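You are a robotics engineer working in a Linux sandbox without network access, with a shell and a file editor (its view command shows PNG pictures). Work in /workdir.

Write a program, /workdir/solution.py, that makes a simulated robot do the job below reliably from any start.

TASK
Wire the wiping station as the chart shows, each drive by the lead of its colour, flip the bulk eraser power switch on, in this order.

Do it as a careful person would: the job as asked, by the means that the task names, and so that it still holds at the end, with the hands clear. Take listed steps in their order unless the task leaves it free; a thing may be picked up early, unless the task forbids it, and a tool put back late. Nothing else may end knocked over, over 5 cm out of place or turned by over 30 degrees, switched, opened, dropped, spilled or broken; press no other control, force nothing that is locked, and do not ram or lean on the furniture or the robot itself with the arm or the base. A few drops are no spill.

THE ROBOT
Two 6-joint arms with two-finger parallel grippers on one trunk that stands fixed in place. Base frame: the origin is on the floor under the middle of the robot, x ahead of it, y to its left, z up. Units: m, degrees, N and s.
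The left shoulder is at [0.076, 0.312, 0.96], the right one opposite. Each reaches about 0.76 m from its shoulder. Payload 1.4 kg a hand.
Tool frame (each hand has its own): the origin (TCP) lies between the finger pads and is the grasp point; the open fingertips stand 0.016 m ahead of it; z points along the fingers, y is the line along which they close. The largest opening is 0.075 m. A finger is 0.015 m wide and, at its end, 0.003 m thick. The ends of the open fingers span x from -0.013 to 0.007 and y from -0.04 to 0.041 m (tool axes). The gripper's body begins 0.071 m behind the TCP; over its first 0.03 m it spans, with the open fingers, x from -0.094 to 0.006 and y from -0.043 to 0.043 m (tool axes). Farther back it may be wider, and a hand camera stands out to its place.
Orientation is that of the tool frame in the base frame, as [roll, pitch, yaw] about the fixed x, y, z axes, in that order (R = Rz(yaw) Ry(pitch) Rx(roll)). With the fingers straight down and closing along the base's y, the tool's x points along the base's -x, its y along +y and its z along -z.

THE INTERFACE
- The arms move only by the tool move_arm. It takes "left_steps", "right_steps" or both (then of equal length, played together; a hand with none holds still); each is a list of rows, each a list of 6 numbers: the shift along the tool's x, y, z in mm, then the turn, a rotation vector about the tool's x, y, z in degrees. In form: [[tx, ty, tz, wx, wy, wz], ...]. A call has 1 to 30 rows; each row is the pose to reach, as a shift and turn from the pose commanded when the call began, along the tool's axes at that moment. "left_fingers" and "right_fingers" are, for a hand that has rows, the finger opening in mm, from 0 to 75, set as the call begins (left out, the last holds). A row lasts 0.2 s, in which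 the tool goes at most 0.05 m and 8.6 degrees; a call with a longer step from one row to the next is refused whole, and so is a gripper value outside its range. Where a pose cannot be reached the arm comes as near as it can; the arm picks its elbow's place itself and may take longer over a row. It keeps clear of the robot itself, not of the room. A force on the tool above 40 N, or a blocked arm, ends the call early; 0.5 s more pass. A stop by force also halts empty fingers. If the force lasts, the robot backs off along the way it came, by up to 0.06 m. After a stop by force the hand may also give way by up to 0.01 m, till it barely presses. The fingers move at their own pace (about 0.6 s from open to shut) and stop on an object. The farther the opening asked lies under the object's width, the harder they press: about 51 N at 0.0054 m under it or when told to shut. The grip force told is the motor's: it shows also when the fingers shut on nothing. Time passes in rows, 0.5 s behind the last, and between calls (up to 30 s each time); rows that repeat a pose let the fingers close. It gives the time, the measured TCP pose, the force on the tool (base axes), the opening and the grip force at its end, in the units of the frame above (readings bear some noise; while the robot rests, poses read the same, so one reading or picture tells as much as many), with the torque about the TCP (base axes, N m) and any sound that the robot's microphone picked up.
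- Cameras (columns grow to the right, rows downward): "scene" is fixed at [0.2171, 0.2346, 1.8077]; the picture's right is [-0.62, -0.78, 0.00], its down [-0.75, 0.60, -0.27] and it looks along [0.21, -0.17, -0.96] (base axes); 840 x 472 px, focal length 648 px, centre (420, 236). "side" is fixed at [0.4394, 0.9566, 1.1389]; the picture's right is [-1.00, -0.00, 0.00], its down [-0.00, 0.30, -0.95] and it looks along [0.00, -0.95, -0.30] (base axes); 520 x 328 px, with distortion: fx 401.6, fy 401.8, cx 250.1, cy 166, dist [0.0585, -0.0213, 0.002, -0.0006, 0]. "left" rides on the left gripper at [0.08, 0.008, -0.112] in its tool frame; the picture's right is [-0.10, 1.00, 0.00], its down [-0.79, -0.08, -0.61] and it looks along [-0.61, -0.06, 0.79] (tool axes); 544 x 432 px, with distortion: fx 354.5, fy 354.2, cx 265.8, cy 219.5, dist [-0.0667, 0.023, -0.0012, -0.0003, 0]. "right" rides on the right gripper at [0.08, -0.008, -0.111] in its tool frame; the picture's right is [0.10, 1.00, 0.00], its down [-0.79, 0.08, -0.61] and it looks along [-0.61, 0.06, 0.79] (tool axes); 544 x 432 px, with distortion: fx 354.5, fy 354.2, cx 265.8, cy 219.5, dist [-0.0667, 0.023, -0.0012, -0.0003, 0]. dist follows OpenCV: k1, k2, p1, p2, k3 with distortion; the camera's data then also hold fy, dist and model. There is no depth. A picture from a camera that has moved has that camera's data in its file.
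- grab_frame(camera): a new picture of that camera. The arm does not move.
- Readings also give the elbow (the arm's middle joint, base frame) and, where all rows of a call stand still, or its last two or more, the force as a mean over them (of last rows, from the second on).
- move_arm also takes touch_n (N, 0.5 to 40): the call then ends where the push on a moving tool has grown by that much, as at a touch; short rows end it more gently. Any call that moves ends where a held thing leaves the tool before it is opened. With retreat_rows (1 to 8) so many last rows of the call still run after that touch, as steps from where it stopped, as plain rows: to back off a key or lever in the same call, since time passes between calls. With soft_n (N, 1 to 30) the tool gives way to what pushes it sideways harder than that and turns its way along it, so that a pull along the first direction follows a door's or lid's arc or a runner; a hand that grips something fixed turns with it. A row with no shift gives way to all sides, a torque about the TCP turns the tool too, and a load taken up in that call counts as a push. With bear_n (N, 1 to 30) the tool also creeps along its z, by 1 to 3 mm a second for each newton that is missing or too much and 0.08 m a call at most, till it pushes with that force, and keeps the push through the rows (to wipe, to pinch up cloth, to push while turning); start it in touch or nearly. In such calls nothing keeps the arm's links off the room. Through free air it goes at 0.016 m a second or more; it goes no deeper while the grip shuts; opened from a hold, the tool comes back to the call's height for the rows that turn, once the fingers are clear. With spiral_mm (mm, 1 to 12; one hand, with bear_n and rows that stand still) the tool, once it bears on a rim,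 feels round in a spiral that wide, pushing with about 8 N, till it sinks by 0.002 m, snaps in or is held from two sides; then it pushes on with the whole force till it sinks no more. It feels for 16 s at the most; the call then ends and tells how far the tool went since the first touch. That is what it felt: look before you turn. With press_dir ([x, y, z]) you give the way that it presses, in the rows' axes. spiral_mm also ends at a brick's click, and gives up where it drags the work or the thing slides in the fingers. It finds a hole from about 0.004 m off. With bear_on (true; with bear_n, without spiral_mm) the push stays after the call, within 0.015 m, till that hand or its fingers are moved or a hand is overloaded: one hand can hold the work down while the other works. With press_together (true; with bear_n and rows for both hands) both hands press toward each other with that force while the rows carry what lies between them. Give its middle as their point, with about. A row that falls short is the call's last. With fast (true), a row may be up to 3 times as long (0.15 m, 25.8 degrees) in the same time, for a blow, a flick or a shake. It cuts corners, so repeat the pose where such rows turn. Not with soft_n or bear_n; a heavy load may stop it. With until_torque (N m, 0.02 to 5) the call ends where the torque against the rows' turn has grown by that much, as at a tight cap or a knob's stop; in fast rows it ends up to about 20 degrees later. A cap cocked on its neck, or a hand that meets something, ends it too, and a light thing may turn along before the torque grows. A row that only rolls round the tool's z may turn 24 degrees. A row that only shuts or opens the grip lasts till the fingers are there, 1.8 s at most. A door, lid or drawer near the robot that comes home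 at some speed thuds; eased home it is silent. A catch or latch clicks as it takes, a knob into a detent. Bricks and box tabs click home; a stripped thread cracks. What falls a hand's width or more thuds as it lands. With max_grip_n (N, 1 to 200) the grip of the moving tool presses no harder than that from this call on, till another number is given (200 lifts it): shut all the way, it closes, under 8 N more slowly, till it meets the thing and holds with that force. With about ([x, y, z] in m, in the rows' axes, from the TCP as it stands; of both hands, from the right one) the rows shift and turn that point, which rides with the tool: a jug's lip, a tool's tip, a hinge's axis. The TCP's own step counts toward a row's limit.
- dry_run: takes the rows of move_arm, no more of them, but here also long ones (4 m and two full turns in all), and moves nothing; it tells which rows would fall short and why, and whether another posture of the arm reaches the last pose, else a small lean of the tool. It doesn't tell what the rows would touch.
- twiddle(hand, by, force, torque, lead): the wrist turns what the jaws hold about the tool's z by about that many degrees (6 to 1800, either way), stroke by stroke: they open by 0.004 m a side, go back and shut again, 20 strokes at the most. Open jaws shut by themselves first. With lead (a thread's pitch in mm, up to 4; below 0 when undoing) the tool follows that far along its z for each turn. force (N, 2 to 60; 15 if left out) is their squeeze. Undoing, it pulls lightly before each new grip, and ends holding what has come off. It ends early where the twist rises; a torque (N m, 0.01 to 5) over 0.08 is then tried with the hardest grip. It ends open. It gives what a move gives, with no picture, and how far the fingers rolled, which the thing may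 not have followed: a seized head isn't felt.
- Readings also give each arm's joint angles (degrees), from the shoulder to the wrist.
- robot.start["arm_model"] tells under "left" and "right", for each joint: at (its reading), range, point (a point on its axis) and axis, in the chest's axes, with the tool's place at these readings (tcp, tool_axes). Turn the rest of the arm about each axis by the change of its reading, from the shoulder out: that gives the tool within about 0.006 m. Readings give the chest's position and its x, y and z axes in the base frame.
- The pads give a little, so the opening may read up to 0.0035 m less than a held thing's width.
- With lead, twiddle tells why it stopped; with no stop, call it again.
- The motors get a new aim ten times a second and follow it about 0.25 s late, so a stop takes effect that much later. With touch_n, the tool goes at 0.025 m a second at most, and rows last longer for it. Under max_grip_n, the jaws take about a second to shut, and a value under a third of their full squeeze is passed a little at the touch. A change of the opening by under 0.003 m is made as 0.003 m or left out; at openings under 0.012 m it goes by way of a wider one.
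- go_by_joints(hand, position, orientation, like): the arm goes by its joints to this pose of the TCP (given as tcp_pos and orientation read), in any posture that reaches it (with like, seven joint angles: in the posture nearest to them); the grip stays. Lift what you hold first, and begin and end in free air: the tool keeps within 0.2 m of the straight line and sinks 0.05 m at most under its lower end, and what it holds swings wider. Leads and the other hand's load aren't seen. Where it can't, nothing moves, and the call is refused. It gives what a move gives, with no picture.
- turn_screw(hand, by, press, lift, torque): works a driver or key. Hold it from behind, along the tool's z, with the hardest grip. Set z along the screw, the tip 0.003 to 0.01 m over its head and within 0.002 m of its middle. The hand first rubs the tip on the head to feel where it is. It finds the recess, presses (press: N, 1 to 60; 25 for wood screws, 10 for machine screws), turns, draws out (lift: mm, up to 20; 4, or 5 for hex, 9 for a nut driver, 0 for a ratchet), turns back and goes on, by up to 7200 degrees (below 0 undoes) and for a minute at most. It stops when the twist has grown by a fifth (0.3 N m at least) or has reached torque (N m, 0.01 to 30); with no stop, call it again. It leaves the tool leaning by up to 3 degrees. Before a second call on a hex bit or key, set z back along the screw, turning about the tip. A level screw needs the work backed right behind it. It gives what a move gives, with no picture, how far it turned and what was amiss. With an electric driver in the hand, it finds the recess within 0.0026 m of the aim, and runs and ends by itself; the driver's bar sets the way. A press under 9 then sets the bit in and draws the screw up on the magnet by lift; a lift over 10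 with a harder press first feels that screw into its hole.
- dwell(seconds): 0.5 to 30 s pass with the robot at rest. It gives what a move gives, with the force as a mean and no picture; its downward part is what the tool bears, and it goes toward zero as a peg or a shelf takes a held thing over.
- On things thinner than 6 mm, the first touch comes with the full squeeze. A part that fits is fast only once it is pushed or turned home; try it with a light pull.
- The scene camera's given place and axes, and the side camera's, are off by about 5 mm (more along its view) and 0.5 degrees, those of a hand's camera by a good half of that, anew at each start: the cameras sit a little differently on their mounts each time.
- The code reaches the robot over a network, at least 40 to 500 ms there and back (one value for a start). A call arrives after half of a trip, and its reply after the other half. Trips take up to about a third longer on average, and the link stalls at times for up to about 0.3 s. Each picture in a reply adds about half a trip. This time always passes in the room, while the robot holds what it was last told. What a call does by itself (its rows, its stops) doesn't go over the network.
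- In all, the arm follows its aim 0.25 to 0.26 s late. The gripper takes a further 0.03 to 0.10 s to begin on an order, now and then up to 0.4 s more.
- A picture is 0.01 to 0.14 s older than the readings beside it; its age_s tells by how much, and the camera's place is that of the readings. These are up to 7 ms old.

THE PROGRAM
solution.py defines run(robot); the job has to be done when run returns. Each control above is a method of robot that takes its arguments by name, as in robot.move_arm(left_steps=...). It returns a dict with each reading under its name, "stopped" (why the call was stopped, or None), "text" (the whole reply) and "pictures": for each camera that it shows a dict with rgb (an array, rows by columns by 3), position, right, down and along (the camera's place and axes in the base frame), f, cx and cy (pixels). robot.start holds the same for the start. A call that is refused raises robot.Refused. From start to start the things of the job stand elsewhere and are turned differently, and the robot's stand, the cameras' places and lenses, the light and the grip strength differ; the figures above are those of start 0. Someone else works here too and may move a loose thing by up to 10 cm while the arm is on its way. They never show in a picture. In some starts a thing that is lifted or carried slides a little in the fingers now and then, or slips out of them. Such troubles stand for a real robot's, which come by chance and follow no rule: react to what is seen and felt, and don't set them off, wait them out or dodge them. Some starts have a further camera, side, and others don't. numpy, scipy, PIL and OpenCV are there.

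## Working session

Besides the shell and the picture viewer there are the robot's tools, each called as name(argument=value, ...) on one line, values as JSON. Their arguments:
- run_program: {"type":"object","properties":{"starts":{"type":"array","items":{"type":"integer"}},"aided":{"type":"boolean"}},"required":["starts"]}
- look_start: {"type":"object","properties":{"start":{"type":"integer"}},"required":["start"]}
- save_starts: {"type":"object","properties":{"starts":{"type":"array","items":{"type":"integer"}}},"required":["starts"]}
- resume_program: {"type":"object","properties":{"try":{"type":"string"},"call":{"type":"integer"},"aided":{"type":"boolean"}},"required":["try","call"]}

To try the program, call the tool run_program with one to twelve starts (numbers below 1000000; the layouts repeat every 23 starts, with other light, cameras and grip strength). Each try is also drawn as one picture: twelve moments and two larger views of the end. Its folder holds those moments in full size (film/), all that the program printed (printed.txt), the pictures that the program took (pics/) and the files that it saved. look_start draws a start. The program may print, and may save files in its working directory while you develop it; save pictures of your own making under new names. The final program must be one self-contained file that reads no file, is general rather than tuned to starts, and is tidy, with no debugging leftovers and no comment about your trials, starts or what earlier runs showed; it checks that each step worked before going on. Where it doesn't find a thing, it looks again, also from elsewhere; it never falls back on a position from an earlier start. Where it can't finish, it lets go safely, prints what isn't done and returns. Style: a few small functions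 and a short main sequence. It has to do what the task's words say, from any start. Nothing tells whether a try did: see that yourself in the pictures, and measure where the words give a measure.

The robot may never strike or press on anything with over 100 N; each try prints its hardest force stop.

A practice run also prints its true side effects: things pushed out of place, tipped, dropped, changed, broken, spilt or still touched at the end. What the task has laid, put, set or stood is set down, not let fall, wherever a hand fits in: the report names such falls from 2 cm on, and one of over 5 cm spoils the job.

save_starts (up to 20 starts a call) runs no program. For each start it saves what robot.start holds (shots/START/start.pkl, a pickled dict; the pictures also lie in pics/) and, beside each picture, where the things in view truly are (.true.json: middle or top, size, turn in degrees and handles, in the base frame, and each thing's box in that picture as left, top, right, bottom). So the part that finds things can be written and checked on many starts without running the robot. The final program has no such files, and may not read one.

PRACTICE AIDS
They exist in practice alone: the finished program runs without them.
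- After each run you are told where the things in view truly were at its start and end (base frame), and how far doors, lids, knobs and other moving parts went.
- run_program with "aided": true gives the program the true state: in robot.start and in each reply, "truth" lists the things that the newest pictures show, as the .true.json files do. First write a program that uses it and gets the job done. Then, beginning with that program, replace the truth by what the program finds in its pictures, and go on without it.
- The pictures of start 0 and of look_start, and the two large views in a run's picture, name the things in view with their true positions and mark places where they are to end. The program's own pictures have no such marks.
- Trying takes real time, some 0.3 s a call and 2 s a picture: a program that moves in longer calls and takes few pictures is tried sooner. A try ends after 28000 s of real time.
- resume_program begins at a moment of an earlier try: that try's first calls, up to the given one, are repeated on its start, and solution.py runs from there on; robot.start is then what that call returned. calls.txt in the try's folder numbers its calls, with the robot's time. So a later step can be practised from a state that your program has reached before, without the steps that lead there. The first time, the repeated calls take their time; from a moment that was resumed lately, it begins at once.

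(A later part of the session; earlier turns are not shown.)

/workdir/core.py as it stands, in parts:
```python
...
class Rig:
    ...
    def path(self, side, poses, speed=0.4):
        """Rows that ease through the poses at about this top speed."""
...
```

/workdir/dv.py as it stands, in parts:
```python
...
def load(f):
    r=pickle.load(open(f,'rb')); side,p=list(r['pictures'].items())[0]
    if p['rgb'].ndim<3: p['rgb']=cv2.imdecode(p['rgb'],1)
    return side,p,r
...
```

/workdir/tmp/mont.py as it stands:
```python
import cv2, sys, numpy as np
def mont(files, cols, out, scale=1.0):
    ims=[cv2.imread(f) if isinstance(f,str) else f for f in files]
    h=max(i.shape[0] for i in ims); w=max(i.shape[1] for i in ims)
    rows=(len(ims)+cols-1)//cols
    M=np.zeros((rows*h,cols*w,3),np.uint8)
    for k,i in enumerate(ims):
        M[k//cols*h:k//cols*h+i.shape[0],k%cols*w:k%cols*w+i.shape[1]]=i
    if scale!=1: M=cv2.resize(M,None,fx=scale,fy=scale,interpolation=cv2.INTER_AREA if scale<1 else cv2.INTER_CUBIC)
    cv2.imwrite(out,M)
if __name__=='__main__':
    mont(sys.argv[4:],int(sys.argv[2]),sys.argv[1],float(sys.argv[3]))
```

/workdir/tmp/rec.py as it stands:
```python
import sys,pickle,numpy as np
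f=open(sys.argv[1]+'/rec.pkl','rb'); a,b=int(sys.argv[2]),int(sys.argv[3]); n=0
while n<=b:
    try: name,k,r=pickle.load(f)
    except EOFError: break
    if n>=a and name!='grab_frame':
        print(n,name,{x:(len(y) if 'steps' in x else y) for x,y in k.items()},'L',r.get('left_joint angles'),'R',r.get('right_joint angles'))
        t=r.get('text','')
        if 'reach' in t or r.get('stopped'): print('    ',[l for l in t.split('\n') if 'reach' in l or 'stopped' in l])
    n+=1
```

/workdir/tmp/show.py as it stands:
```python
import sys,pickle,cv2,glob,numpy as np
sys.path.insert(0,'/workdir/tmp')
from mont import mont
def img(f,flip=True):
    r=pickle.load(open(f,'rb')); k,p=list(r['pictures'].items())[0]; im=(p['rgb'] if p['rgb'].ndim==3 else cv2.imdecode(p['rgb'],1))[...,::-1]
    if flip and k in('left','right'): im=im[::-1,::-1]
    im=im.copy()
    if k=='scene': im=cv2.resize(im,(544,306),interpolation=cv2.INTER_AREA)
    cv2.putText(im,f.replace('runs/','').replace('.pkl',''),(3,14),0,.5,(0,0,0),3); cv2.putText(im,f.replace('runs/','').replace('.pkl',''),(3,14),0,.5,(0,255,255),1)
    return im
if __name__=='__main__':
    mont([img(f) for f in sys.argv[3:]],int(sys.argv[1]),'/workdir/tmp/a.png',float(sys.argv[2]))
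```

View /workdir/tmp/a.png

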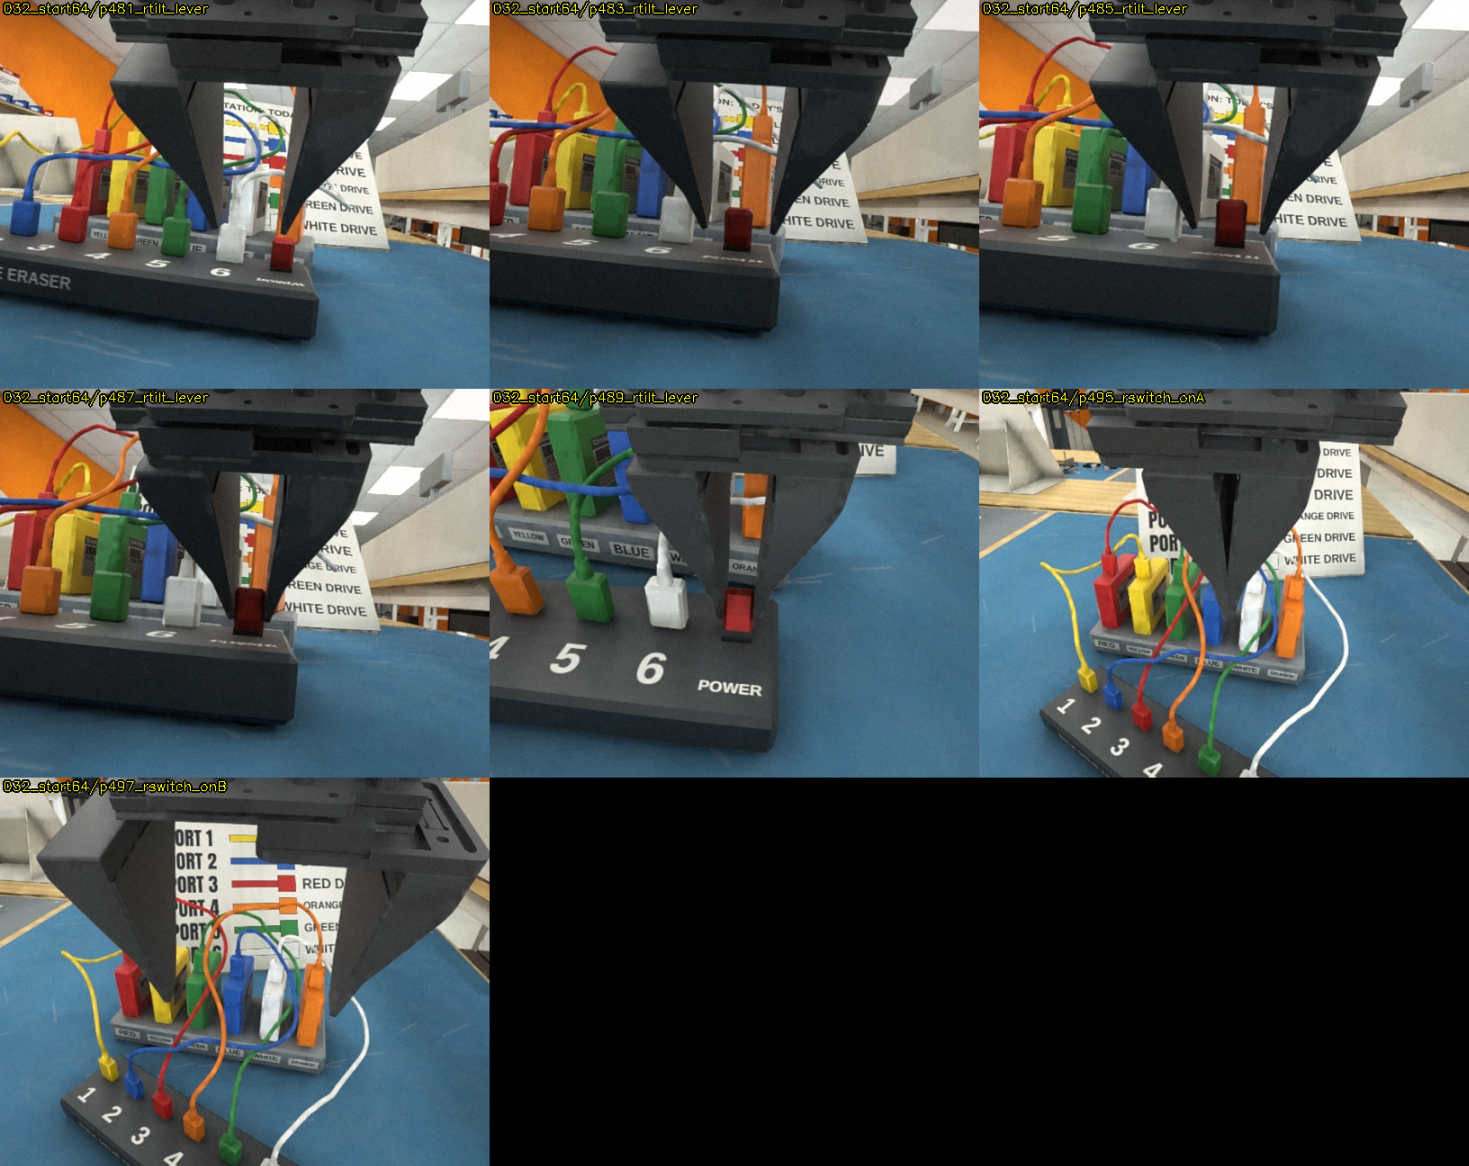

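```bash
cd /workdir && awk '/#479 /{f=1} f' runs/032_start64/log.txt | cut -c1-240 | head -30; python3 tmp/rec.py runs/032_start64 486 494 | cut -c1-400; echo; awk '/tilt_lever/{f=1} f' runs/032_start65/log.txt | cut -c1-200 | head -20
```

```text
  #479 move t=963.7 (5964s) r:[0.3646, -0.0525, 0.8916] w=0.0289 F=[0.7, 0.3, 1.0] tilt_lever  
  #480 move t=964.9 (5967s) r:[0.3808, -0.037, 0.8119] w=0.0289 F=[-2.4, -1.3, 2.0] tilt_lever  
   None switch 481_rtilt_lever q 0.66 [559.7  53.9 844.1] [ 0.3 -0.  -4.1] n4 [-1.5  0.4  0.1] miss [-51.4  17.8  22.5] [-1.3  1.7  1.9] snap 
  #482 move t=968.4 (5977s) r:[0.4198, -0.0536, 0.7939] w=0.0289 F=[-0.4, 0.2, -0.8] tilt_lever  
   None switch 483_rtilt_lever q 0.69 [557.1  53.9 840.1] [-0.1  0.3 -4.3] n2 [ 0.5 -0.4  0.4] miss [-12.2  -0.8   4.8] [0.1 0.1 0.2] snap 
  #484 move t=971.6 (5988s) r:[0.434, -0.051, 0.7899] w=0.0289 F=[-0.3, 0.2, 0.2] tilt_lever  
   None switch 485_rtilt_lever q 0.76 [557.6  53.9 840.1] [-0.1  0.5 -4.1] n2 [-0.2 -0.5  0.1] miss [2.2 1.6 0.8] [ 0.5 -0.2 -0.1]  
  #486 move t=973.0 (5995s) r:[0.4341, -0.052, 0.7898] w=0.0137 F=[0.0, 0.6, -0.1] tilt_lever  
   None switch 487_rtilt_lever q 0.75 [557.   54.  840.3] [-0.1  0.4 -4.3] n2 [ 0.7 -0.6  0.2] miss [2.3 0.4 0.7] [ 0.2 -0.2 -0. ]  
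  #488 move t=976.9 (6037s) r:[0.4499, -0.0531, 0.7945] w=0.0133 F=[-1.7, -1.3, -1.5] tilt_lever  
   None switch 489_rtilt_lever q 0.84 [556.   53.5 842.2] [ 0.1  0.6 -3.7] n2 [ 0.5 -0.2 -0. ] miss [ 1.7 -0.1 -0. ] [-0.5 38.8 -0.4]  
  #490 move t=978.2 (6055s) r:[0.4493, -0.0534, 0.7955] w=0.0304 F=[-4.2, -2.5, 0.9] tilt_lever  click
  #491 move t=979.4 (6069s) r:[0.4496, -0.0542, 0.7892] w=0.0304 F=[-5.3, -2.6, 0.6] tilt_lever stopped in row 3 (right hand): the force on the tool passed its limit at 40 N (the readings are from after the stop); the commanded pose is now 
EVENT 491 tilt_lever stopped in row 3 (right hand): the force on the tool passed its limit at 40 N (the readings are from after the stop); the commanded pose is now the measured one None
  #492 go_b t=980.2 (6078s) r:[0.4488, -0.055, 0.7891] w=0.0304 F=[-1.5, -0.9, -0.2] tilt_lever  
  #493 move t=982.1 (6111s) r:[0.3713, 0.0008, 0.9688] w=0.0 F=[-1.4, -0.4, -1.6] switch_on stopped in row 6 (right hand): the held thing left the tool; the commanded pose is now the measured one thud
EVENT 493 switch_on stopped in row 6 (right hand): the held thing left the tool; the commanded pose is now the measured one thud
  #494 go_b t=982.9 (6117s) r:[0.3709, 0.0012, 0.9685] w=0.0 F=[1.2, 0.1, -0.5] switch_on  
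  #496 move t=984.3 (6122s) r:[0.371, 0.0011, 0.9685] w=0.0749 F=[0.4, -0.3, 0.5] switch_on  
SWITCH 8 clickthud 0.88 [556.7  51.8 842.5] [-0.2 -0.  -3.9] n3 [-26.  -10.4   0.3] 0.0
  #498 move t=986.4 (6129s) r:[0.2862, -0.0191, 0.8766] w=0.0296 F=[1.6, 5.7, -0.3] tilt_lever  
  #499 move t=987.2 (6131s) r:[0.2956, -0.0097, 0.879] w=0.0296 F=[-1.3, 0.2, 1.3] tilt_lever  
  #500 go_b t=988.1 (6133s) r:[0.2957, -0.0088, 0.8794] w=0.0296 F=[0.2, 0.5, 0.0] tilt_lever  
   None switch 501_rtilt_lever q 0.74 [556.1  55.3 842.7] [-0.2  0.3 -3.2] n4 [ 0.5  1.2 -0.1] miss [-62.6   8.1  88.4] [ 1.   0.8 -0. ] clickthud 
  #502 move t=989.4 (6138s) r:[0.2995, -0.0087, 0.8755] w=0.0296 F=[0.3, 0.2, 1.7] tilt_lever  
  #503 go_b t=990.2 (6141s) r:[0.2993, -0.0084, 0.8757] w=0.0296 F=[0.0, -0.7, -0.5] tilt_lever  
   None switch 504_rtilt_lever q 0.76 [556.2  55.1 842.8] [-0.2  0.5 -3.2] n4 [ 0.3  0.3 -0.5] miss [-60.    9.8  84.8] [ 1.8  0.7 -0.1] clickthud 
  #505 move t=991.3 (6146s) r:[0.3025, -0.0071, 0.8735] w=0.0296 F=[0.3, 1.2, 0.7] tilt_lever  
  #506 go_b t=992.1 (6148s) r:[0.3022, -0.0066, 0.8735] w=0.0296 F=[0.4, -0.3, 1.1] tilt_lever  
   None switch 507_rtilt_lever q 0.78 [556.3  55.3 842.8] [-0.2  0.5 -3.2] n4 [ 0.1  0.4 -0.7] miss [-58.   13.   82.4] [ 2.7  0.7 -0.2]  
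486 move_arm {'fast': True, 'right_fingers': 0, 'max_grip_n': 200, 'right_steps': 1} L [-12.9, -22.0, 0.0, 111.0, 59.3, 84.8, -11.9] R [42.4, 32.8, 0.0, 127.7, -28.1, 122.0, 31.2]
488 move_arm {'fast': True, 'right_steps': 15} L [-13.0, -22.0, 0.0, 111.0, 59.3, 84.8, -11.9] R [32.1, 45.9, 0.0, 82.7, 37.5, 97.7, 33.7]
490 move_arm {'fast': True, 'right_fingers': 30, 'max_grip_n': 200, 'right_steps': 1} L [-13.0, -22.0, 0.0, 110.9, 59.3, 84.8, -11.9] R [32.1, 45.9, 0.0, 82.3, 38.2, 97.7, 33.8]
491 move_arm {'fast': True, 'right_steps': 9} L [-12.9, -22.0, 0.0, 111.0, 59.3, 84.9, -11.9] R [32.5, 44.9, 0.0, 85.9, 33.7, 99.1, 33.7]
     ['stopped in row 3 (right hand): the force on the tool passed its limit at 40 N (the readings are from after the stop); the commanded pose is now the measured one']
492 go_by_joints {'hand': 'right', 'position': [0.4496, -0.0542, 0.7892], 'orientation': [178.7, 17.9, 177.3]} L [-12.9, -22.0, 0.0, 111.0, 59.3, 84.9, -11.9] R [32.6, 44.9, 0.0, 85.9, 34.0, 99.3, 33.7]
493 move_arm {'fast': True, 'right_fingers': 0, 'max_grip_n': 200, 'right_steps': 6} L [-12.9, -22.0, 0.0, 111.0, 59.3, 84.9, -11.9] R [45.5, 28.6, 0.0, 70.8, 65.5, 104.8, 47.8]
     ['stopped in row 6 (right hand): the held thing left the tool; the commanded pose is now the measured one']
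494 go_by_joints {'hand': 'right', 'position': [0.3713, 0.0008, 0.9688], 'orientation': [178.3, 21.0, 175.4]} L [-12.9, -22.0, 0.0, 111.0, 59.3, 84.9, -11.9] R [45.5, 28.6, 0.0, 70.8, 65.5, 104.8, 47.8]

  #441 move t=829.9 (5125s) r:[0.3762, -0.0451, 0.9001] w=0.0289 F=[1.1, 0.1, 1.8] tilt_lever  
  #442 move t=831.1 (5128s) r:[0.3907, -0.0306, 0.8193] w=0.0289 F=[-1.9, -3.2, 2.4] tilt_lever  
   None switch 443_rtilt_lever q 0.64 [570.3  50.3 845.2] [ 0.1 -0.2  2.4] n4 [ 0.1 -0.2  0.6] miss [-47.8  12.4  21.1] [-1.4  2.5  1.3] snap 
  #444 move t=834.4 (5138s) r:[0.4261, -0.0434, 0.8038] w=0.0289 F=[0.0, 0.1, -0.4] tilt_lever  
   None switch 445_rtilt_lever q 0.64 [571.1  49.9 843.8] [-0.  -0.   2.3] n1 [ 0.1 -0.1  0.6] miss [-14.7  -0.7   3.8] [-0.2  0.2  0.3] snap 
  #446 move t=837.6 (5154s) r:[0.4404, -0.0446, 0.7983] w=0.0289 F=[-1.0, -1.6, -1.5] tilt_lever  
   None switch 447_rtilt_lever q 0.65 [571.3  50.8 843.9] [-0.1  0.1  2. ] n1 [ 0.3 -0.7  0.2] miss [-0.5 -2.9 -2. ] [-0.4  0.1  0.3]  
  #448 move t=838.8 (5163s) r:[0.4401, -0.0426, 0.7987] w=0.0137 F=[-0.5, -1.5, 0.1] tilt_lever  
   None switch 449_rtilt_lever q 0.57 [571.1  51.1 843.6] [-0.1  0.6  2.8] n1 [-0.1  0.2 -0.7] miss [-1.  -0.7 -1.6] [-0.1 -0.3 -0. ]  
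  #450 move t=842.7 (5208s) r:[0.4592, -0.043, 0.7974] w=0.0137 F=[-3.8, -2.4, -2.6] tilt_lever  
   None switch 451_rtilt_lever q 0.79 [570.1  51.5 842.6] [0.1 0.5 2.9] n2 [ 0.2 -0.6 -0.5] miss [-1.  -0.3 -1.5] [-0.5 39.1 -0.1]  
  #452 move t=843.9 (5225s) r:[0.458, -0.0441, 0.7986] w=0.0296 F=[-3.8, -2.0, -1.4] tilt_lever  click
  #453 move t=846.3 (5251s) r:[0.3805, -0.04, 0.8939] w=0.0296 F=[1.3, -1.4, -2.8] tilt_lever  
  #454 move t=847.9 (5255s) r:[0.3739, 0.0163, 0.981] w=0.0 F=[-4.8, -3.7, -2.1] switch_on  
  #456 move t=849.2 (5261s) r:[0.372, 0.0152, 0.9807] w=0.0749 F=[-5.2, -5.2, -2.5] switch_on  
SWITCH 8 click 0.79 [573.1  51.8 841.2] [-0.2 -0.1  2.8] n6 [-1.1 -0.8  1.6] 0.007620944808964462
  #458 move t=851.6 (5269s) r:[0.3091, -0.3505, 1.0514] w=0.0749 F=[1.0, 0.9, 2.1] switch_on  
```

```bash
cd /workdir && head -12 runs/032_start66/log.txt | cut -c1-260; python3 tmp/rec.py runs/032_start66 1 6 | cut -c1-300; python3 - <<'E'
import pickle,glob,numpy as np
for d in sorted(glob.glob('/workdir/runs/03[2]_start*')+glob.glob('/workdir/runs/028_start*')):
    s=pickle.load(open(d+'/rec.pkl','rb'))[2]; print(d[-11:],s['left_tcp_pos'],s['right_tcp_pos'],s['right_orientation'],list(s['pictures']))
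E
d=runs/032_start60; python3 tmp/show.py 3 0.9 $(ls $d/p*findB* | head -5) $(ls runs/032_start66/p*findB* | head -1)
```

```text
  #1 go_b t=1.0 (2s) l:[0.3254, 0.2265, 1.0033] w=0.075 F=[0.4, 1.0, -0.2] __init__  
  #2 go_b t=2.2 (5s) r:[0.2264, -0.4843, 1.0257] w=0.075 F=[0.1, -0.6, 0.7] __init__  
  #3 move t=4.0 (9s) l:[0.3121, 0.311, 1.0263] w=0.075 F=[1.0, -0.7, -4.3] r:[0.2579, -0.4669, 1.0143] w=0.075 F=[-3.6, 2.3, -2.0] leave_start stopped in row 3 (right hand): the force on the tool passed its limit at 46 N (the readings are from after the stop);
EVENT 3 leave_start stopped in row 3 (right hand): the force on the tool passed its limit at 46 N (the readings are from after the stop); the commanded pose is now the measured one None
  #4 go_b t=5.1 (12s) l:[0.3073, 0.3114, 1.0251] w=0.075 F=[-0.7, -0.4, 0.0] leave_start  
  #5 go_b t=6.3 (16s) r:[0.2551, -0.4659, 1.0143] w=0.075 F=[-0.7, -0.7, 0.3] leave_start  
  #6 move t=8.7 (22s) l:[0.3632, 0.0425, 0.959] w=0.0 F=[-3.7, 4.2, -2.3] find  
  #8 move t=10.9 (28s) l:[0.3653, 0.041, 0.9606] w=0.075 F=[-3.8, 4.6, -1.5] find  
survey left [0.5683 0.0742 0.8449] [-0.002  -0.1181  4.3199] ['red', 'yellow', 'green', 'blue', 'white', 'orange'] 1.0110336663053012 [-0.1175  0.021  -0.0755] [-0.0054 -0.1184  8.8511] 5
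  #10 move t=14.1 (38s) l:[0.3338, 0.1161, 0.9663] w=0.075 F=[2.7, -2.2, 2.2] sights  
  sight [0.565  0.0729 0.8382] [-0.0541  1.423   4.1497] 1.215423902656977
  #12 move t=17.4 (48s) l:[0.4698, 0.0722, 0.9032] w=0.075 F=[-3.4, 4.7, -0.1] sights  
1 go_by_joints {'hand': 'left', 'position': [0.3254, 0.2262, 1.0033], 'orientation': [179.5, 0.2, 179.6]} L [13.7, 10.1, 0.0, 88.2, 81.6, 90.6, 13.3] R [-41.9, 2.3, 0.0, 91.7, 85.8, 89.0, -41.6]
2 go_by_joints {'hand': 'right', 'position': [0.2261, -0.4845, 1.0255], 'orientation': [179.3, 0.8, 179.7]} L [13.7, 10.1, 0.0, 88.2, 81.6, 90.6, 13.3] R [-41.9, 2.2, 0.0, 91.7, 85.8, 89.0, -41.6]
3 move_arm {'fast': True, 'left_steps': 3, 'right_steps': 3} L [-4.5, -10.2, 0.0, 102.9, 69.4, 86.4, -1.7] R [-30.6, -10.6, 0.0, 107.2, 65.4, 99.5, -20.9]
     ['stopped in row 3 (right hand): the force on the tool passed its limit at 46 N (the readings are from after the stop); the commanded pose is now the measured one']
4 go_by_joints {'hand': 'left', 'position': [0.3121, 0.311, 1.0263], 'orientation': [-177.0, 17.9, -177.3]} L [-4.4, -10.1, 0.0, 102.9, 70.6, 87.2, -0.9] R [-30.7, -10.5, 0.0, 107.0, 66.4, 99.0, -21.9]
5 go_by_joints {'hand': 'right', 'position': [0.2555, -0.4654, 1.0139], 'orientation': [-165.3, 12.5, 171.5]} L [-4.4, -10.1, 0.0, 102.9, 70.2, 87.0, -1.2] R [-30.7, -10.5, 0.0, 107.0, 66.4, 99.2, -21.9]
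6 move_arm {'fast': True, 'left_fingers': 0, 'max_grip_n': 200, 'left_steps': 7} L [42.1, 20.5, 0.0, 84.5, 59.2, 103.5, 39.0] R [-30.7, -10.5, 0.0, 107.0, 66.4, 99.2, -21.9]
028_start46 [0.2442, 0.4774, 1.0014] [0.2554, -0.0915, 1.0037] [179.5, -0.2, -179.2] ['scene', 'right', 'left', 'side']
028_start47 [0.2482, 0.4801, 1.0004] [0.2643, -0.0659, 1.0032] [-180.0, 0.2, -179.2] ['scene', 'right', 'left', 'side']
028_start48 [0.2847, 0.1758, 1.0042] [0.2615, -0.5782, 1.005] [-178.7, 0.3, 179.0] ['scene', 'right', 'left', 'side']
028_start49 [0.2415, 0.4863, 1.0005] [0.2553, -0.0916, 1.0036] [179.5, -0.2, -179.3] ['scene', 'right', 'left', 'side']
028_start50 [0.2462, 0.4834, 1.0008] [0.2645, -0.0621, 1.0034] [180.0, 0.1, -179.3] ['scene', 'right', 'left', 'side']
028_start51 [0.2432, 0.4846, 1.0003] [0.2638, -0.0614, 1.0035] [179.6, -0.3, -179.2] ['scene', 'right', 'left', 'side']
028_start52 [0.2448, 0.4795, 1.0003] [0.2646, -0.0579, 1.0039] [179.6, -0.5, -179.3] ['scene', 'right', 'left', 'side']
028_start53 [0.2476, 0.4834, 1.0009] [0.2634, -0.0641, 1.0037] [179.6, -0.1, -179.1] ['scene', 'right', 'left', 'side']
028_start54 [0.2432, 0.4844, 1.0009] [0.2567, -0.0883, 1.0036] [179.5, -0.1, -179.3] ['scene', 'right', 'left', 'side']
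028_start55 [0.2467, 0.4829, 1.0009] [0.3081, -0.1224, 1.0034] [179.5, -0.3, -179.3] ['scene', 'right', 'left', 'side']
028_start56 [0.2887, 0.1654, 1.0033] [0.253, -0.0977, 1.0033] [179.5, -0.3, -179.1] ['scene', 'right', 'left', 'side']
028_start57 [0.2526, 0.4762, 1.0016] [0.3076, -0.1276, 1.0037] [-179.9, 0.2, -179.2] ['scene', 'right', 'left', 'side']
032_start58 [0.2453, 0.4791, 1.0006] [0.2588, -0.0904, 1.0032] [-179.6, 0.5, -179.3] ['scene', 'right', 'left', 'side']
032_start59 [0.2392, 0.4893, 1.0003] [0.2591, -0.0838, 1.0032] [-179.7, 0.2, -179.2] ['scene', 'right', 'left', 'side']
032_start60 [0.2894, 0.1643, 1.0034] [0.2603, -0.0853, 1.003] [-179.7, 0.4, -179.4] ['scene', 'right', 'left', 'side']
032_start61 [0.284, 0.1774, 1.0033] [0.2535, -0.1003, 1.0028] [-179.8, 0.1, -179.3] ['scene', 'right', 'left', 'side']
032_start62 [0.2872, 0.168, 1.0036] [0.2562, -0.099, 1.0032] [-179.5, 0.6, -179.4] ['scene', 'right', 'left', 'side']
032_start63 [0.2797, 0.1855, 1.0029] [0.2565, -0.0899, 1.0028] [180.0, 0.1, -179.1] ['scene', 'right', 'left', 'side']
032_start64 [0.2876, 0.1685, 1.0036] [0.2524, -0.0969, 1.0035] [179.3, -0.3, -179.2] ['scene', 'right', 'left', 'side']
032_start65 [0.3239, 0.2276, 1.0032] [0.2605, -0.0858, 1.0031] [-179.7, 0.4, -179.4] ['scene', 'right', 'left', 'side']
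032_start66 [0.3254, 0.2262, 1.0033] [0.2259, -0.485, 1.0255] [179.4, 0.8, 179.6] ['scene', 'right', 'left', 'side']
032_start67 [0.2461, 0.4796, 1.0217] [0.3083, -0.1227, 1.0031] [179.5, -0.3, -179.2] ['scene', 'right', 'left', 'side']
032_start68 [0.2882, 0.1699, 1.004] [0.2663, -0.0499, 1.0037] [179.7, 0.0, -179.2] ['scene', 'right', 'left', 'side']
032_start80 [0.2507, 0.4745, 1.0007] [0.3086, -0.1218, 1.0037] [179.5, -0.2, -179.3] ['scene', 'right', 'left', 'side']
```

View /workdir/tmp/a.png

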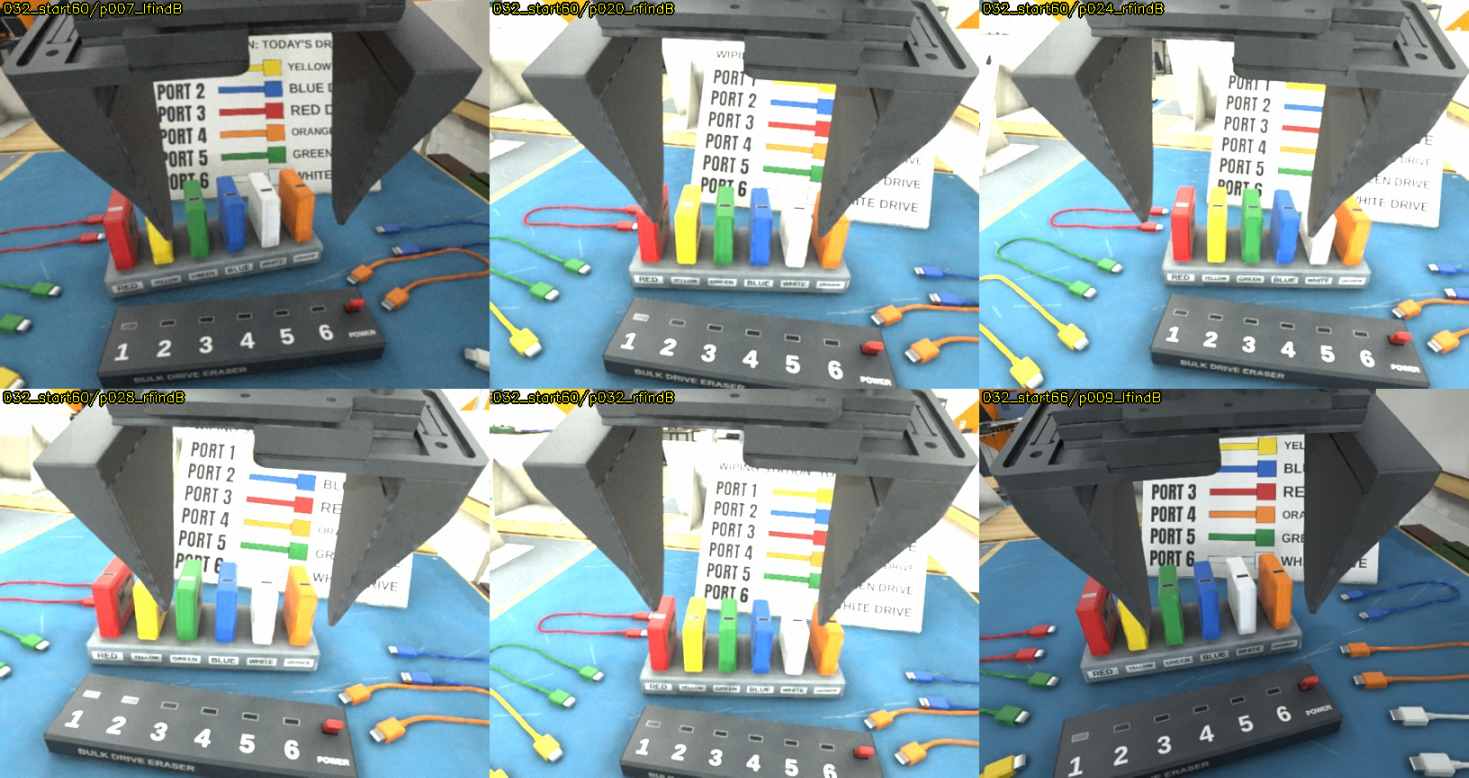

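```bash
cd /workdir && cat station.py
```

```text
from vis import *
from scipy.optimize import least_squares

COLOURS = list(HUES) + ["white"]
ROW = (2.5 - np.arange(6))[:, None] * [0, 1, 0]
DRIVES, PORTS = 0.044 * ROW, 0.038 * ROW
DRIVE = block([-26, -11, -70], [51.6, 11, 0], 2.6)
DIGITS = PORTS + np.transpose([[-29, -28.4, -28.2, -28.3, -27.9, -28.3], [0.4, 0.5, 0.1, -0.2, 0.5, 0.7], [0] * 6]) / 1000
SWITCH = np.array([-0.004, -0.1288, 0])


def rack_parts(order):
    return [(DRIVE + place, colour) for place, colour in zip(DRIVES, order)]


def scan(view, image, points, middle, far, step):
    """What the image shows at the points of a thing, for each place around middle where it may stand."""
    grid = np.stack(np.meshgrid(*[np.arange(-r, r, step) for r in far], [0]), -1).reshape(-1, 3)
    turns = [rot(0, 0, yaw) for yaw in range(-18, 19, 3)]
    shown = np.concatenate([sample(image, view.pixels(at(middle, grid[:, None] + points.reshape(-1, 3) @ R.T))) for R in turns])
    pose = lambda k: middle @ frame(grid[k % len(grid)], turns[k // len(grid)])
    return shown.reshape((-1,) + points.shape[:-1] + image.shape[2:]), pose


def find_rack(view):
    """The rack's pose and its drives' colours from left to right."""
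    maps = np.dstack([cv2.blur(likeness(view.rgb, colour), (5, 5)) * view.free for colour in COLOURS])
    spots = np.array([[-26, 0, -60], [-26, 0, -30], [-23, -6, 0], [-23, 6, 0], [45, -6, 0], [45, 6, 0]]) / 1000
    shown, pose = scan(view, maps, DRIVES[:, None] + spots, frame([0.58, 0.04, TABLE + 0.105]), (0.08, 0.12), 0.007)
    shown = shown.mean(2)
    best = (shown.max(1) @ [1, 1, 1, 1, 1, 0.3]).argmax()
    order = [COLOURS[k] for k in linear_sum_assignment(-shown[best])[1]]
    pose, quality = fit([view], rack_parts(order), pose(best), [0.015] * 3 + [3] * 3, (20, 10, 5, 3))
    return pose, order, quality


def sheet(low, high, step=0.001):
    """A grid of points in the plane z = 0."""
    return np.moveaxis(np.mgrid[low[0]:high[0]:step, low[1]:high[1]:step, :1][..., 0], 0, -1)


def white_print(view):
    light = view.rgb.min(2)
    return ramp(light / (cv2.morphologyEx(light, cv2.MORPH_OPEN, np.ones((25, 25))) + 20), 1.25, 1.9) * view.free


def fit_digits(view, pose, spread):
    """The pose near the given one at which the hub's digits fit the picture, and how many of them do."""
    light, change, spread = view.rgb.min(2), np.zeros(6), np.array(spread, float)
    patch = sheet((-0.012, -0.012), (0.0121, 0.0121), 0.0005).reshape(-1, 3)
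    for tolerance in (10, 5, 2, 1, 1):
        now = moved(pose, change * spread)
        pixels = view.pixels(at(now, DIGITS[:, None] + patch))
        shown = sample(light, pixels)
        ground, white = np.percentile(shown, (40, 95), axis=1)[..., None]
        ink = ramp((shown - ground) / (white - ground + 1), 0.3, 0.7)
        place = lambda T, points=DIGITS: view.pixels(at(T, points)).ravel()
        misses = place(now, DIGITS + ink @ patch / (ink.sum(1)[:, None] + 1e-6)) - place(now)
        seen = (abs(ink.mean(1) - 0.19) < 0.06) & (white > 1.3 * ground)[:, 0] & (sample(view.free, pixels).mean(1) > 0.95)
        weights = seen / (1 + (norm(misses.reshape(6, 2), axis=1) / tolerance) ** 2)
        slopes = np.array([place(moved(pose, (change + 0.01 * e) * spread)) - place(now) for e in np.eye(6)]) / 0.01
        weighted = slopes * np.repeat(weights, 2)
        change += np.linalg.solve(weighted @ slopes.T + 0.25 * np.eye(6), weighted @ misses - 0.25 * change)
    return moved(pose, change * spread), (weights > 0.3).sum()


def find_hub(view, guess, far):
    """The hub's pose within far (ahead, aside) of the guess, and how many of its digits were seen."""
    maps = np.dstack([cv2.GaussianBlur(a, (0, 0), 4) for a in (white_print(view), likeness(view.rgb, "red"))])
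    spots = np.r_[DIGITS, DIGITS + [0, 0.019, 0], [SWITCH + [0, 0, 0.009]]]
    shown, pose = scan(view, maps, spots, guess, far, 0.004)
    best = (shown[:, :6, 0].sum(1) - shown[:, 6:12, 0].sum(1) + shown[:, 12, 1]).argmax()
    return fit_digits(view, pose(best), [0.01, 0.01, 0.0001, 0.05, 0.05, 3])


def switch_lean(view, hub):
    """How far behind its pivot the red lever's middle shows."""
    around = sheet((-0.03, -0.015), (0.03, 0.015)) + SWITCH + [0, 0, 0.009]
    red = sample(likeness(view.rgb, "red"), view.pixels(at(hub, around)))
    return (red * (around - SWITCH)[..., 0]).sum() / (red.sum() + 1e-6)


def calibrate(sights):
    """Both arms' joint offsets, the rack's pose and the worst misfit, from joint readings with hand poses in the rack's axes."""
    unpack = lambda x: (dict(zip(SIDES, x[:12].reshape(2, 6))), frame(x[12:15] / 100 + [0.58, 0.04, TABLE + 0.104], rot(0, 0, x[15])))

    def misfits(x):
        offsets, rack = unpack(x)
        errors = [inv(forward(side, q + offsets[side])) @ rack @ hand for side, q, hand in sights]
        doubts = np.tile([1.5, 0.5, 0.8, 1.8, 1.5, 2.7], 2)
        return np.r_[np.ravel([np.r_[E[:3, 3] / 0.002, turn_of(E) / 0.4] for E in errors]), x[:12] / doubts, x[14] / 0.5]

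    best = least_squares(misfits, np.zeros(16))
    return *unpack(best.x), abs(best.fun).max()
```

```bash
cd /workdir && python3 - <<'E'
import pickle,cv2,sys,numpy as np
sys.path.insert(0,'tmp')
from mont import mont
s=pickle.load(open('runs/032_start66/rec.pkl','rb'))[2]
ims=[np.ascontiguousarray(s['pictures'][k]['rgb'][...,::-1]) for k in ('scene','right','side')]
import glob
f=sorted(glob.glob('runs/032_start66/film/*'))[0]; ims.append(cv2.imread(f)); print(f,ims[-1].shape)
ims=[cv2.resize(i,(760,int(760*i.shape[0]/i.shape[1]))) for i in ims]
mont(ims,2,'tmp/a.png',1)
E
cat dv.py | head -50; cat vis.py
```

```text
runs/032_start66/film/00_0s.png (400, 640, 3)
import pickle,sys,glob,json,time
sys.path.insert(0,'/workdir/tmp')
from vis import *
from mont import mont
np.set_printoptions(precision=4,suppress=True,linewidth=170)
MOUNT={'left':frame([.08,.008,-.1115],rot(-28.4137,-31.3697,91.7637)),'right':frame([.08,-.008,-.1115],rot(-30.543,-27.7075,81.0959))}
def startview(n,side):
    s=pickle.load(open(f'/workdir/shots/{n}/start.pkl','rb')); p=s['pictures'][side]; return View(p,placed(p)@inv(MOUNT[side]),MOUNT[side])
def load(f):
    r=pickle.load(open(f,'rb')); side,p=list(r['pictures'].items())[0]
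    if p['rgb'].ndim<3: p['rgb']=cv2.imdecode(p['rgb'],1)
    return side,p,r
class Draw:
    def __init__(s,v,k=2,gamma=1): s.v=v; s.k=k; s.im=cv2.resize(((np.clip(v.rgb,0,255)[::-1,::-1,::-1]/255)**gamma*255).astype('u1'),None,fx=k,fy=k,interpolation=cv2.INTER_CUBIC)
    def uv(s,u): return (np.array(s.v.rgb.shape[1::-1])-.5-np.asarray(u))*s.k-.5
    def dots(s,U,c=(255,0,255),r=1):
        for u in s.uv(U).reshape(-1,2): cv2.circle(s.im,tuple(int(a) for a in np.clip(u*16,-1e6,1e6)),int(r*16),c,-1,cv2.LINE_AA,4)
        return s
    def line(s,U,c=(255,0,255),closed=False): cv2.polylines(s.im,[np.int32(s.uv(U)*16)],closed,c,1,cv2.LINE_AA,4); return s
    def crop(s,u,w,h):
        c=s.uv(u); s.im=cv2.getRectSubPix(s.im,(w,h),(float(int(c[0]))+.5,float(int(c[1]))+.5)); return s
    def text(s,t,y=14):
        cv2.putText(s.im,t,(3,y),0,.45,(0,0,0),3); cv2.putText(s.im,t,(3,y),0,.45,(0,255,255),1); return s
def drawfit(d,parts,pose,c=(255,0,255)):
    ends,n,w,col=outline(d.v,parts,pose)
    for e in ends: d.dots(d.v.pixels(at(pose,e.mean(0))),c,1.2)
    return d
def bundle(views,poses,partsf,P,Psig,spread,reaches=(8,6,4,3,3,2,2),groups=None,verbose=False):
    """joint fit of shape params P (parts=partsf(P,i)) and per-group pose changes"""
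    P0=np.array(P,float); P=P0.copy(); Psig=np.array(Psig,float); spread=np.array(spread,float); groups=groups or list(range(len(views))); G=max(groups)+1
    X=np.zeros((G,6)); k=len(P)
    for reach in reaches:
        H=np.diag(np.r_[1/Psig**2,np.tile(1/spread**2,G)]); g=H@np.r_[P0-P,-X.ravel()]; rs=[]
        for i,v in enumerate(views):
            x=X[groups[i]]; T=moved(poses[i],x); parts=partsf(P,i); ends,n,w,col=outline(v,parts,T)
            if len(ends)<3: continue
            tab=evidence(v,T,ends,n,col,reach/40); s=np.arange(-40,41)*reach/40
            j=(tab*np.exp(-.5*(s/reach*1.5)**2)).argmax(1); d=s[j]; w=w*tab[np.arange(len(j)),j]**2*(abs(j-40)<38)/(1+(d/(reach/3))**2)*2
            V=np.concatenate([p[0] for p in parts]); m=ends.mean(1)
            # barycentric of mids on vertex pairs
            W=np.zeros((len(m),len(V))); o=0; best=np.full(len(m),9.)
            for c,_ in parts:
                for a in range(len(c)):
                    e=c-c[a]; L=(e**2).sum(1)+1e-15; t=((m-c[a])@e.T/L).clip(0,1); dist=norm(c[a]+t[...,None]*e-m[:,None],axis=2); b=dist.argmin(1); db=dist.min(1)
                    for q in np.where(db<best)[0]: best[q]=db[q]; W[q]=0; W[q,o+a]+=1-t[q,b[q]]; W[q,o+b[q]]+=t[q,b[q]]
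                o+=len(c)
            f=lambda P,x:(v.pixels(at(moved(poses[i],x),W@np.concatenate([p[0] for p in partsf(P,i)])))*n).sum(1)
            f0=f(P,x); J=np.zeros((len(m),k+6*G))
            for a in range(k): J[:,a]=(f(P+np.eye(k)[a]*1e-5,x)-f0)/1e-5
            for a in range(6): J[:,k+6*groups[i]+a]=(f(P,x+np.eye(6)[a]*1e-5)-f0)/1e-5
from core import *
from itertools import product
from scipy.optimize import linear_sum_assignment
from scipy.ndimage import gaussian_filter1d


def block(low, high, bevel=0):
    """Corners of a bevelled box, from sizes in mm."""
    middle, half = np.add(low, high) / 2, np.subtract(high, low) / 2
    return np.array([middle + signs * (half - bevel * (1 - axis))
                     for signs in product((-1, 1), repeat=3) for axis in np.eye(3)]) / 1000


FINGER = np.array([[[6, 0, 15.5], [6, 2.8, 15.5], [-7, 0, 15.5]], [[6, 0, -10.5], [6, 7.2, -10.5], [-25, 0, -10.5]],
                   [[6, 0, -60.5], [6, 27.8, -60.5], [-60, 0, -60.5]]]) / 1000


def fingers(width):
    return [((FINGER[k:k + 2].reshape(-1, 3) + [0, width / 2, 0]) * [1, s, 1], "black") for s in (1, -1) for k in (0, 1)]


def placed(picture):
    axes = Rotation.from_matrix(np.transpose([picture[k] for k in ("right", "down", "along")]))
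    return frame(picture["position"], axes.as_matrix())


class View:
    """A picture of a hand camera, with the poses of hand and camera, and what the gripper leaves free of it."""

    def __init__(self, picture, hand, mount, width=None):
        self.hand, self.eye = hand, hand @ mount
        self.rgb = np.float32(picture["rgb"])
        self.lens = picture
        self.free = np.ones(self.rgb.shape[:2], np.float32)
        half = max(43, 28 + 500 * (width or 0))
        palm = block([-94, -half, -80], [6, half, -66])
        for corners in [palm] + ([] if width is None else [part for part, _ in fingers(width)]):
            cv2.fillConvexPoly(self.free, cv2.convexHull(np.int32(self.pixels(at(self.hand, corners)))), 0)
        self.free = cv2.erode(self.free, np.ones((5, 5)))

    def pixels(self, points):
        p = at(inv(self.eye), points)
        x, y = (p[..., k] / np.maximum(p[..., 2], 0.005) for k in (0, 1))
        k1, k2, p1, p2, k3 = self.lens["dist"]
        r = np.minimum(x * x + y * y, 2)
        bulge = 1 + r * (k1 + r * (k2 + r * k3)) + 2 * (p1 * y + p2 * x)
        return np.stack([self.lens["f"] * (x * bulge + p2 * r) + self.lens["cx"],
                         self.lens["fy"] * (y * bulge + p1 * r) + self.lens["cy"]], -1)


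def sample(image, pixels):
    flat = np.float32(pixels).reshape(len(pixels), -1, 2)
    return cv2.remap(image, flat, None, cv2.INTER_LINEAR).reshape(pixels.shape[:-1] + image.shape[2:])


HUES = {"red": (357, 11), "orange": (24, 11), "yellow": (50, 12), "green": (130, 35), "blue": (223, 12)}


def ramp(x, low, high):
    return np.clip((x - low) / (high - low), 0, 1)


def likeness(rgb, colour):
    """How much each pixel looks like paint of this colour, from 0 to 1."""
    hue, saturation, value = cv2.split(cv2.cvtColor(rgb, cv2.COLOR_RGB2HSV))
    if colour in HUES:
        middle, width = HUES[colour]
        return ramp(abs((hue - middle + 180) % 360 - 180), 1.3 * width, 0.7 * width) * ramp(saturation * value / (value + 20), 0.2, 0.35)
    plain = ramp(saturation * value / (value + 20), 0.3, 0.15)
    return plain * {"white": ramp(value, 60, 130), "black": ramp(value, 150, 90), "metal": 1}[colour]


def outline(view, parts, pose):
    """Short visible pieces of the outline of convex parts: their ends, outward normals, lengths and colours."""
    colours = sorted({colour for _, colour in parts})
    paint, pieces = np.zeros_like(view.free), []
    for corners, colour in sorted(parts, key=lambda part: -norm(at(pose, part[0].mean(0)) - view.eye[:3, 3])):
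        uv = view.pixels(at(pose, corners))
        ring = cv2.convexHull(np.float32(uv), returnPoints=False).ravel()
        cv2.fillConvexPoly(paint, np.int32(uv[ring] * 8), colours.index(colour) + 1, shift=3)
        for a, b in zip(ring, np.roll(ring, -1)):
            length = norm(uv[b] - uv[a])
            count = int(min(np.ceil(length / 14), 20) * (length > 3))
            stops = np.linspace(corners[a], corners[b], count + 1)
            normal = (uv[b] - uv[a])[::-1] * [1, -1] / max(length, 1)
            pieces += [(stops[i:i + 2], normal, length / count, colours.index(colour) + 1) for i in range(count)]
    ends, normals, lengths, labels = map(np.array, zip(*pieces))
    middles = view.pixels(at(pose, ends.mean(1)))
    inner, outer = (sample(paint, np.round(middles + px * normals)) for px in (-2, 2))
    seen = (inner == labels) & (outer != labels) & (sample(view.free, middles) > 0.9)
    return ends[seen], normals[seen], np.minimum(lengths[seen] / 14, 1), np.array(colours)[labels[seen] - 1]


def evidence(view, pose, ends, normals, colours, step):
    """For each piece, how much the picture looks like its edge at 81 shifts along the normal."""
    along = view.pixels(at(pose, ends[:, :1] + np.linspace(0.1, 0.9, 5)[:, None] * (ends[:, 1:] - ends[:, :1])))
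    pad = max(int(4 / step), 20)
    across = np.arange(-40 - pad, 41 + pad)[:, None] * step * normals[:, None]
    rgb = sample(view.rgb, along[:, :, None] + across[:, None]).mean(1)
    blur = lambda a, px: gaussian_filter1d(a, max(px / step, 0.5), axis=1)
    edge = norm(np.gradient(blur(rgb, 0.6), axis=1), axis=2) / step
    edge = edge / (np.sqrt(blur(edge ** 2, 3)) + 3)
    inside = np.zeros_like(edge)
    for colour in set(colours):
        inside[colours == colour] = likeness(rgb[colours == colour], colour)
    inside = blur(inside, 1)
    before, after = (np.roll(inside, k * int(2.5 / step + 0.5), 1) for k in (1, -1))
    region = -gaussian_filter1d(inside, 8, axis=1, order=1) * 20
    table = edge * (0.25 + 0.25 * before + 0.25 * np.maximum(before - after, 0)) + region * min(2 * step, 1)
    return (table * sample(view.free, along[:, 2, None] + across))[:, pad:-pad]


def moved(pose, change):
    return pose @ frame(change[:3], rot(change[3:]))


def fit(views, parts, pose, spread, reaches=(12, 5, 3)):
    """The pose near the given one at which the parts' outline fits the pictures best, and how well it does."""
    dice, change, spread = np.random.default_rng(0), np.zeros(6), np.array(spread, float)
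    for reach in reaches:
        now, step = moved(pose, change * spread), reach / 40
        pieces = [(view, *outline(view, parts, now)) for view in views]
        if min(len(ends) for _, ends, *_ in pieces) < 6:
            return pose, 0
        weights = np.concatenate([lengths for *_, lengths, _ in pieces])
        table = np.concatenate([evidence(view, now, ends, normals, colours, step) for view, ends, normals, _, colours in pieces])
        place = lambda T: np.concatenate([(view.pixels(at(T, ends.mean(1))) * normals).sum(1) for view, ends, normals, *_ in pieces])
        slopes = (np.array([place(moved(pose, (change + 0.01 * e) * spread)) for e in np.eye(6)]) - place(now)) / 0.01
        mean, cov = np.zeros(6), inv(np.eye(6) + slopes @ slopes.T / len(table) / (reach / 3) ** 2)
        for soften in np.r_[np.linspace(4, 0.5, 8), [0.5] * 6]:
            soft = np.pad(gaussian_filter1d(table * weights[:, None], soften, axis=1), ((0, 0), (1, 1)))
            tries = dice.multivariate_normal(mean, cov, 500)
            shifts = np.clip(tries @ slopes / step + 41.5, 0, 82).astype(int)
            scores = soft[np.arange(len(table)), shifts].sum(1)
            best = tries[np.argsort(((change + tries) ** 2).sum(1) / 4 - scores)[:40]]
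            mean, cov = best.mean(0), 0.25 * cov + np.cov(best.T)
        change += mean
    return moved(pose, change * spread), scores.max() / weights.sum()
```

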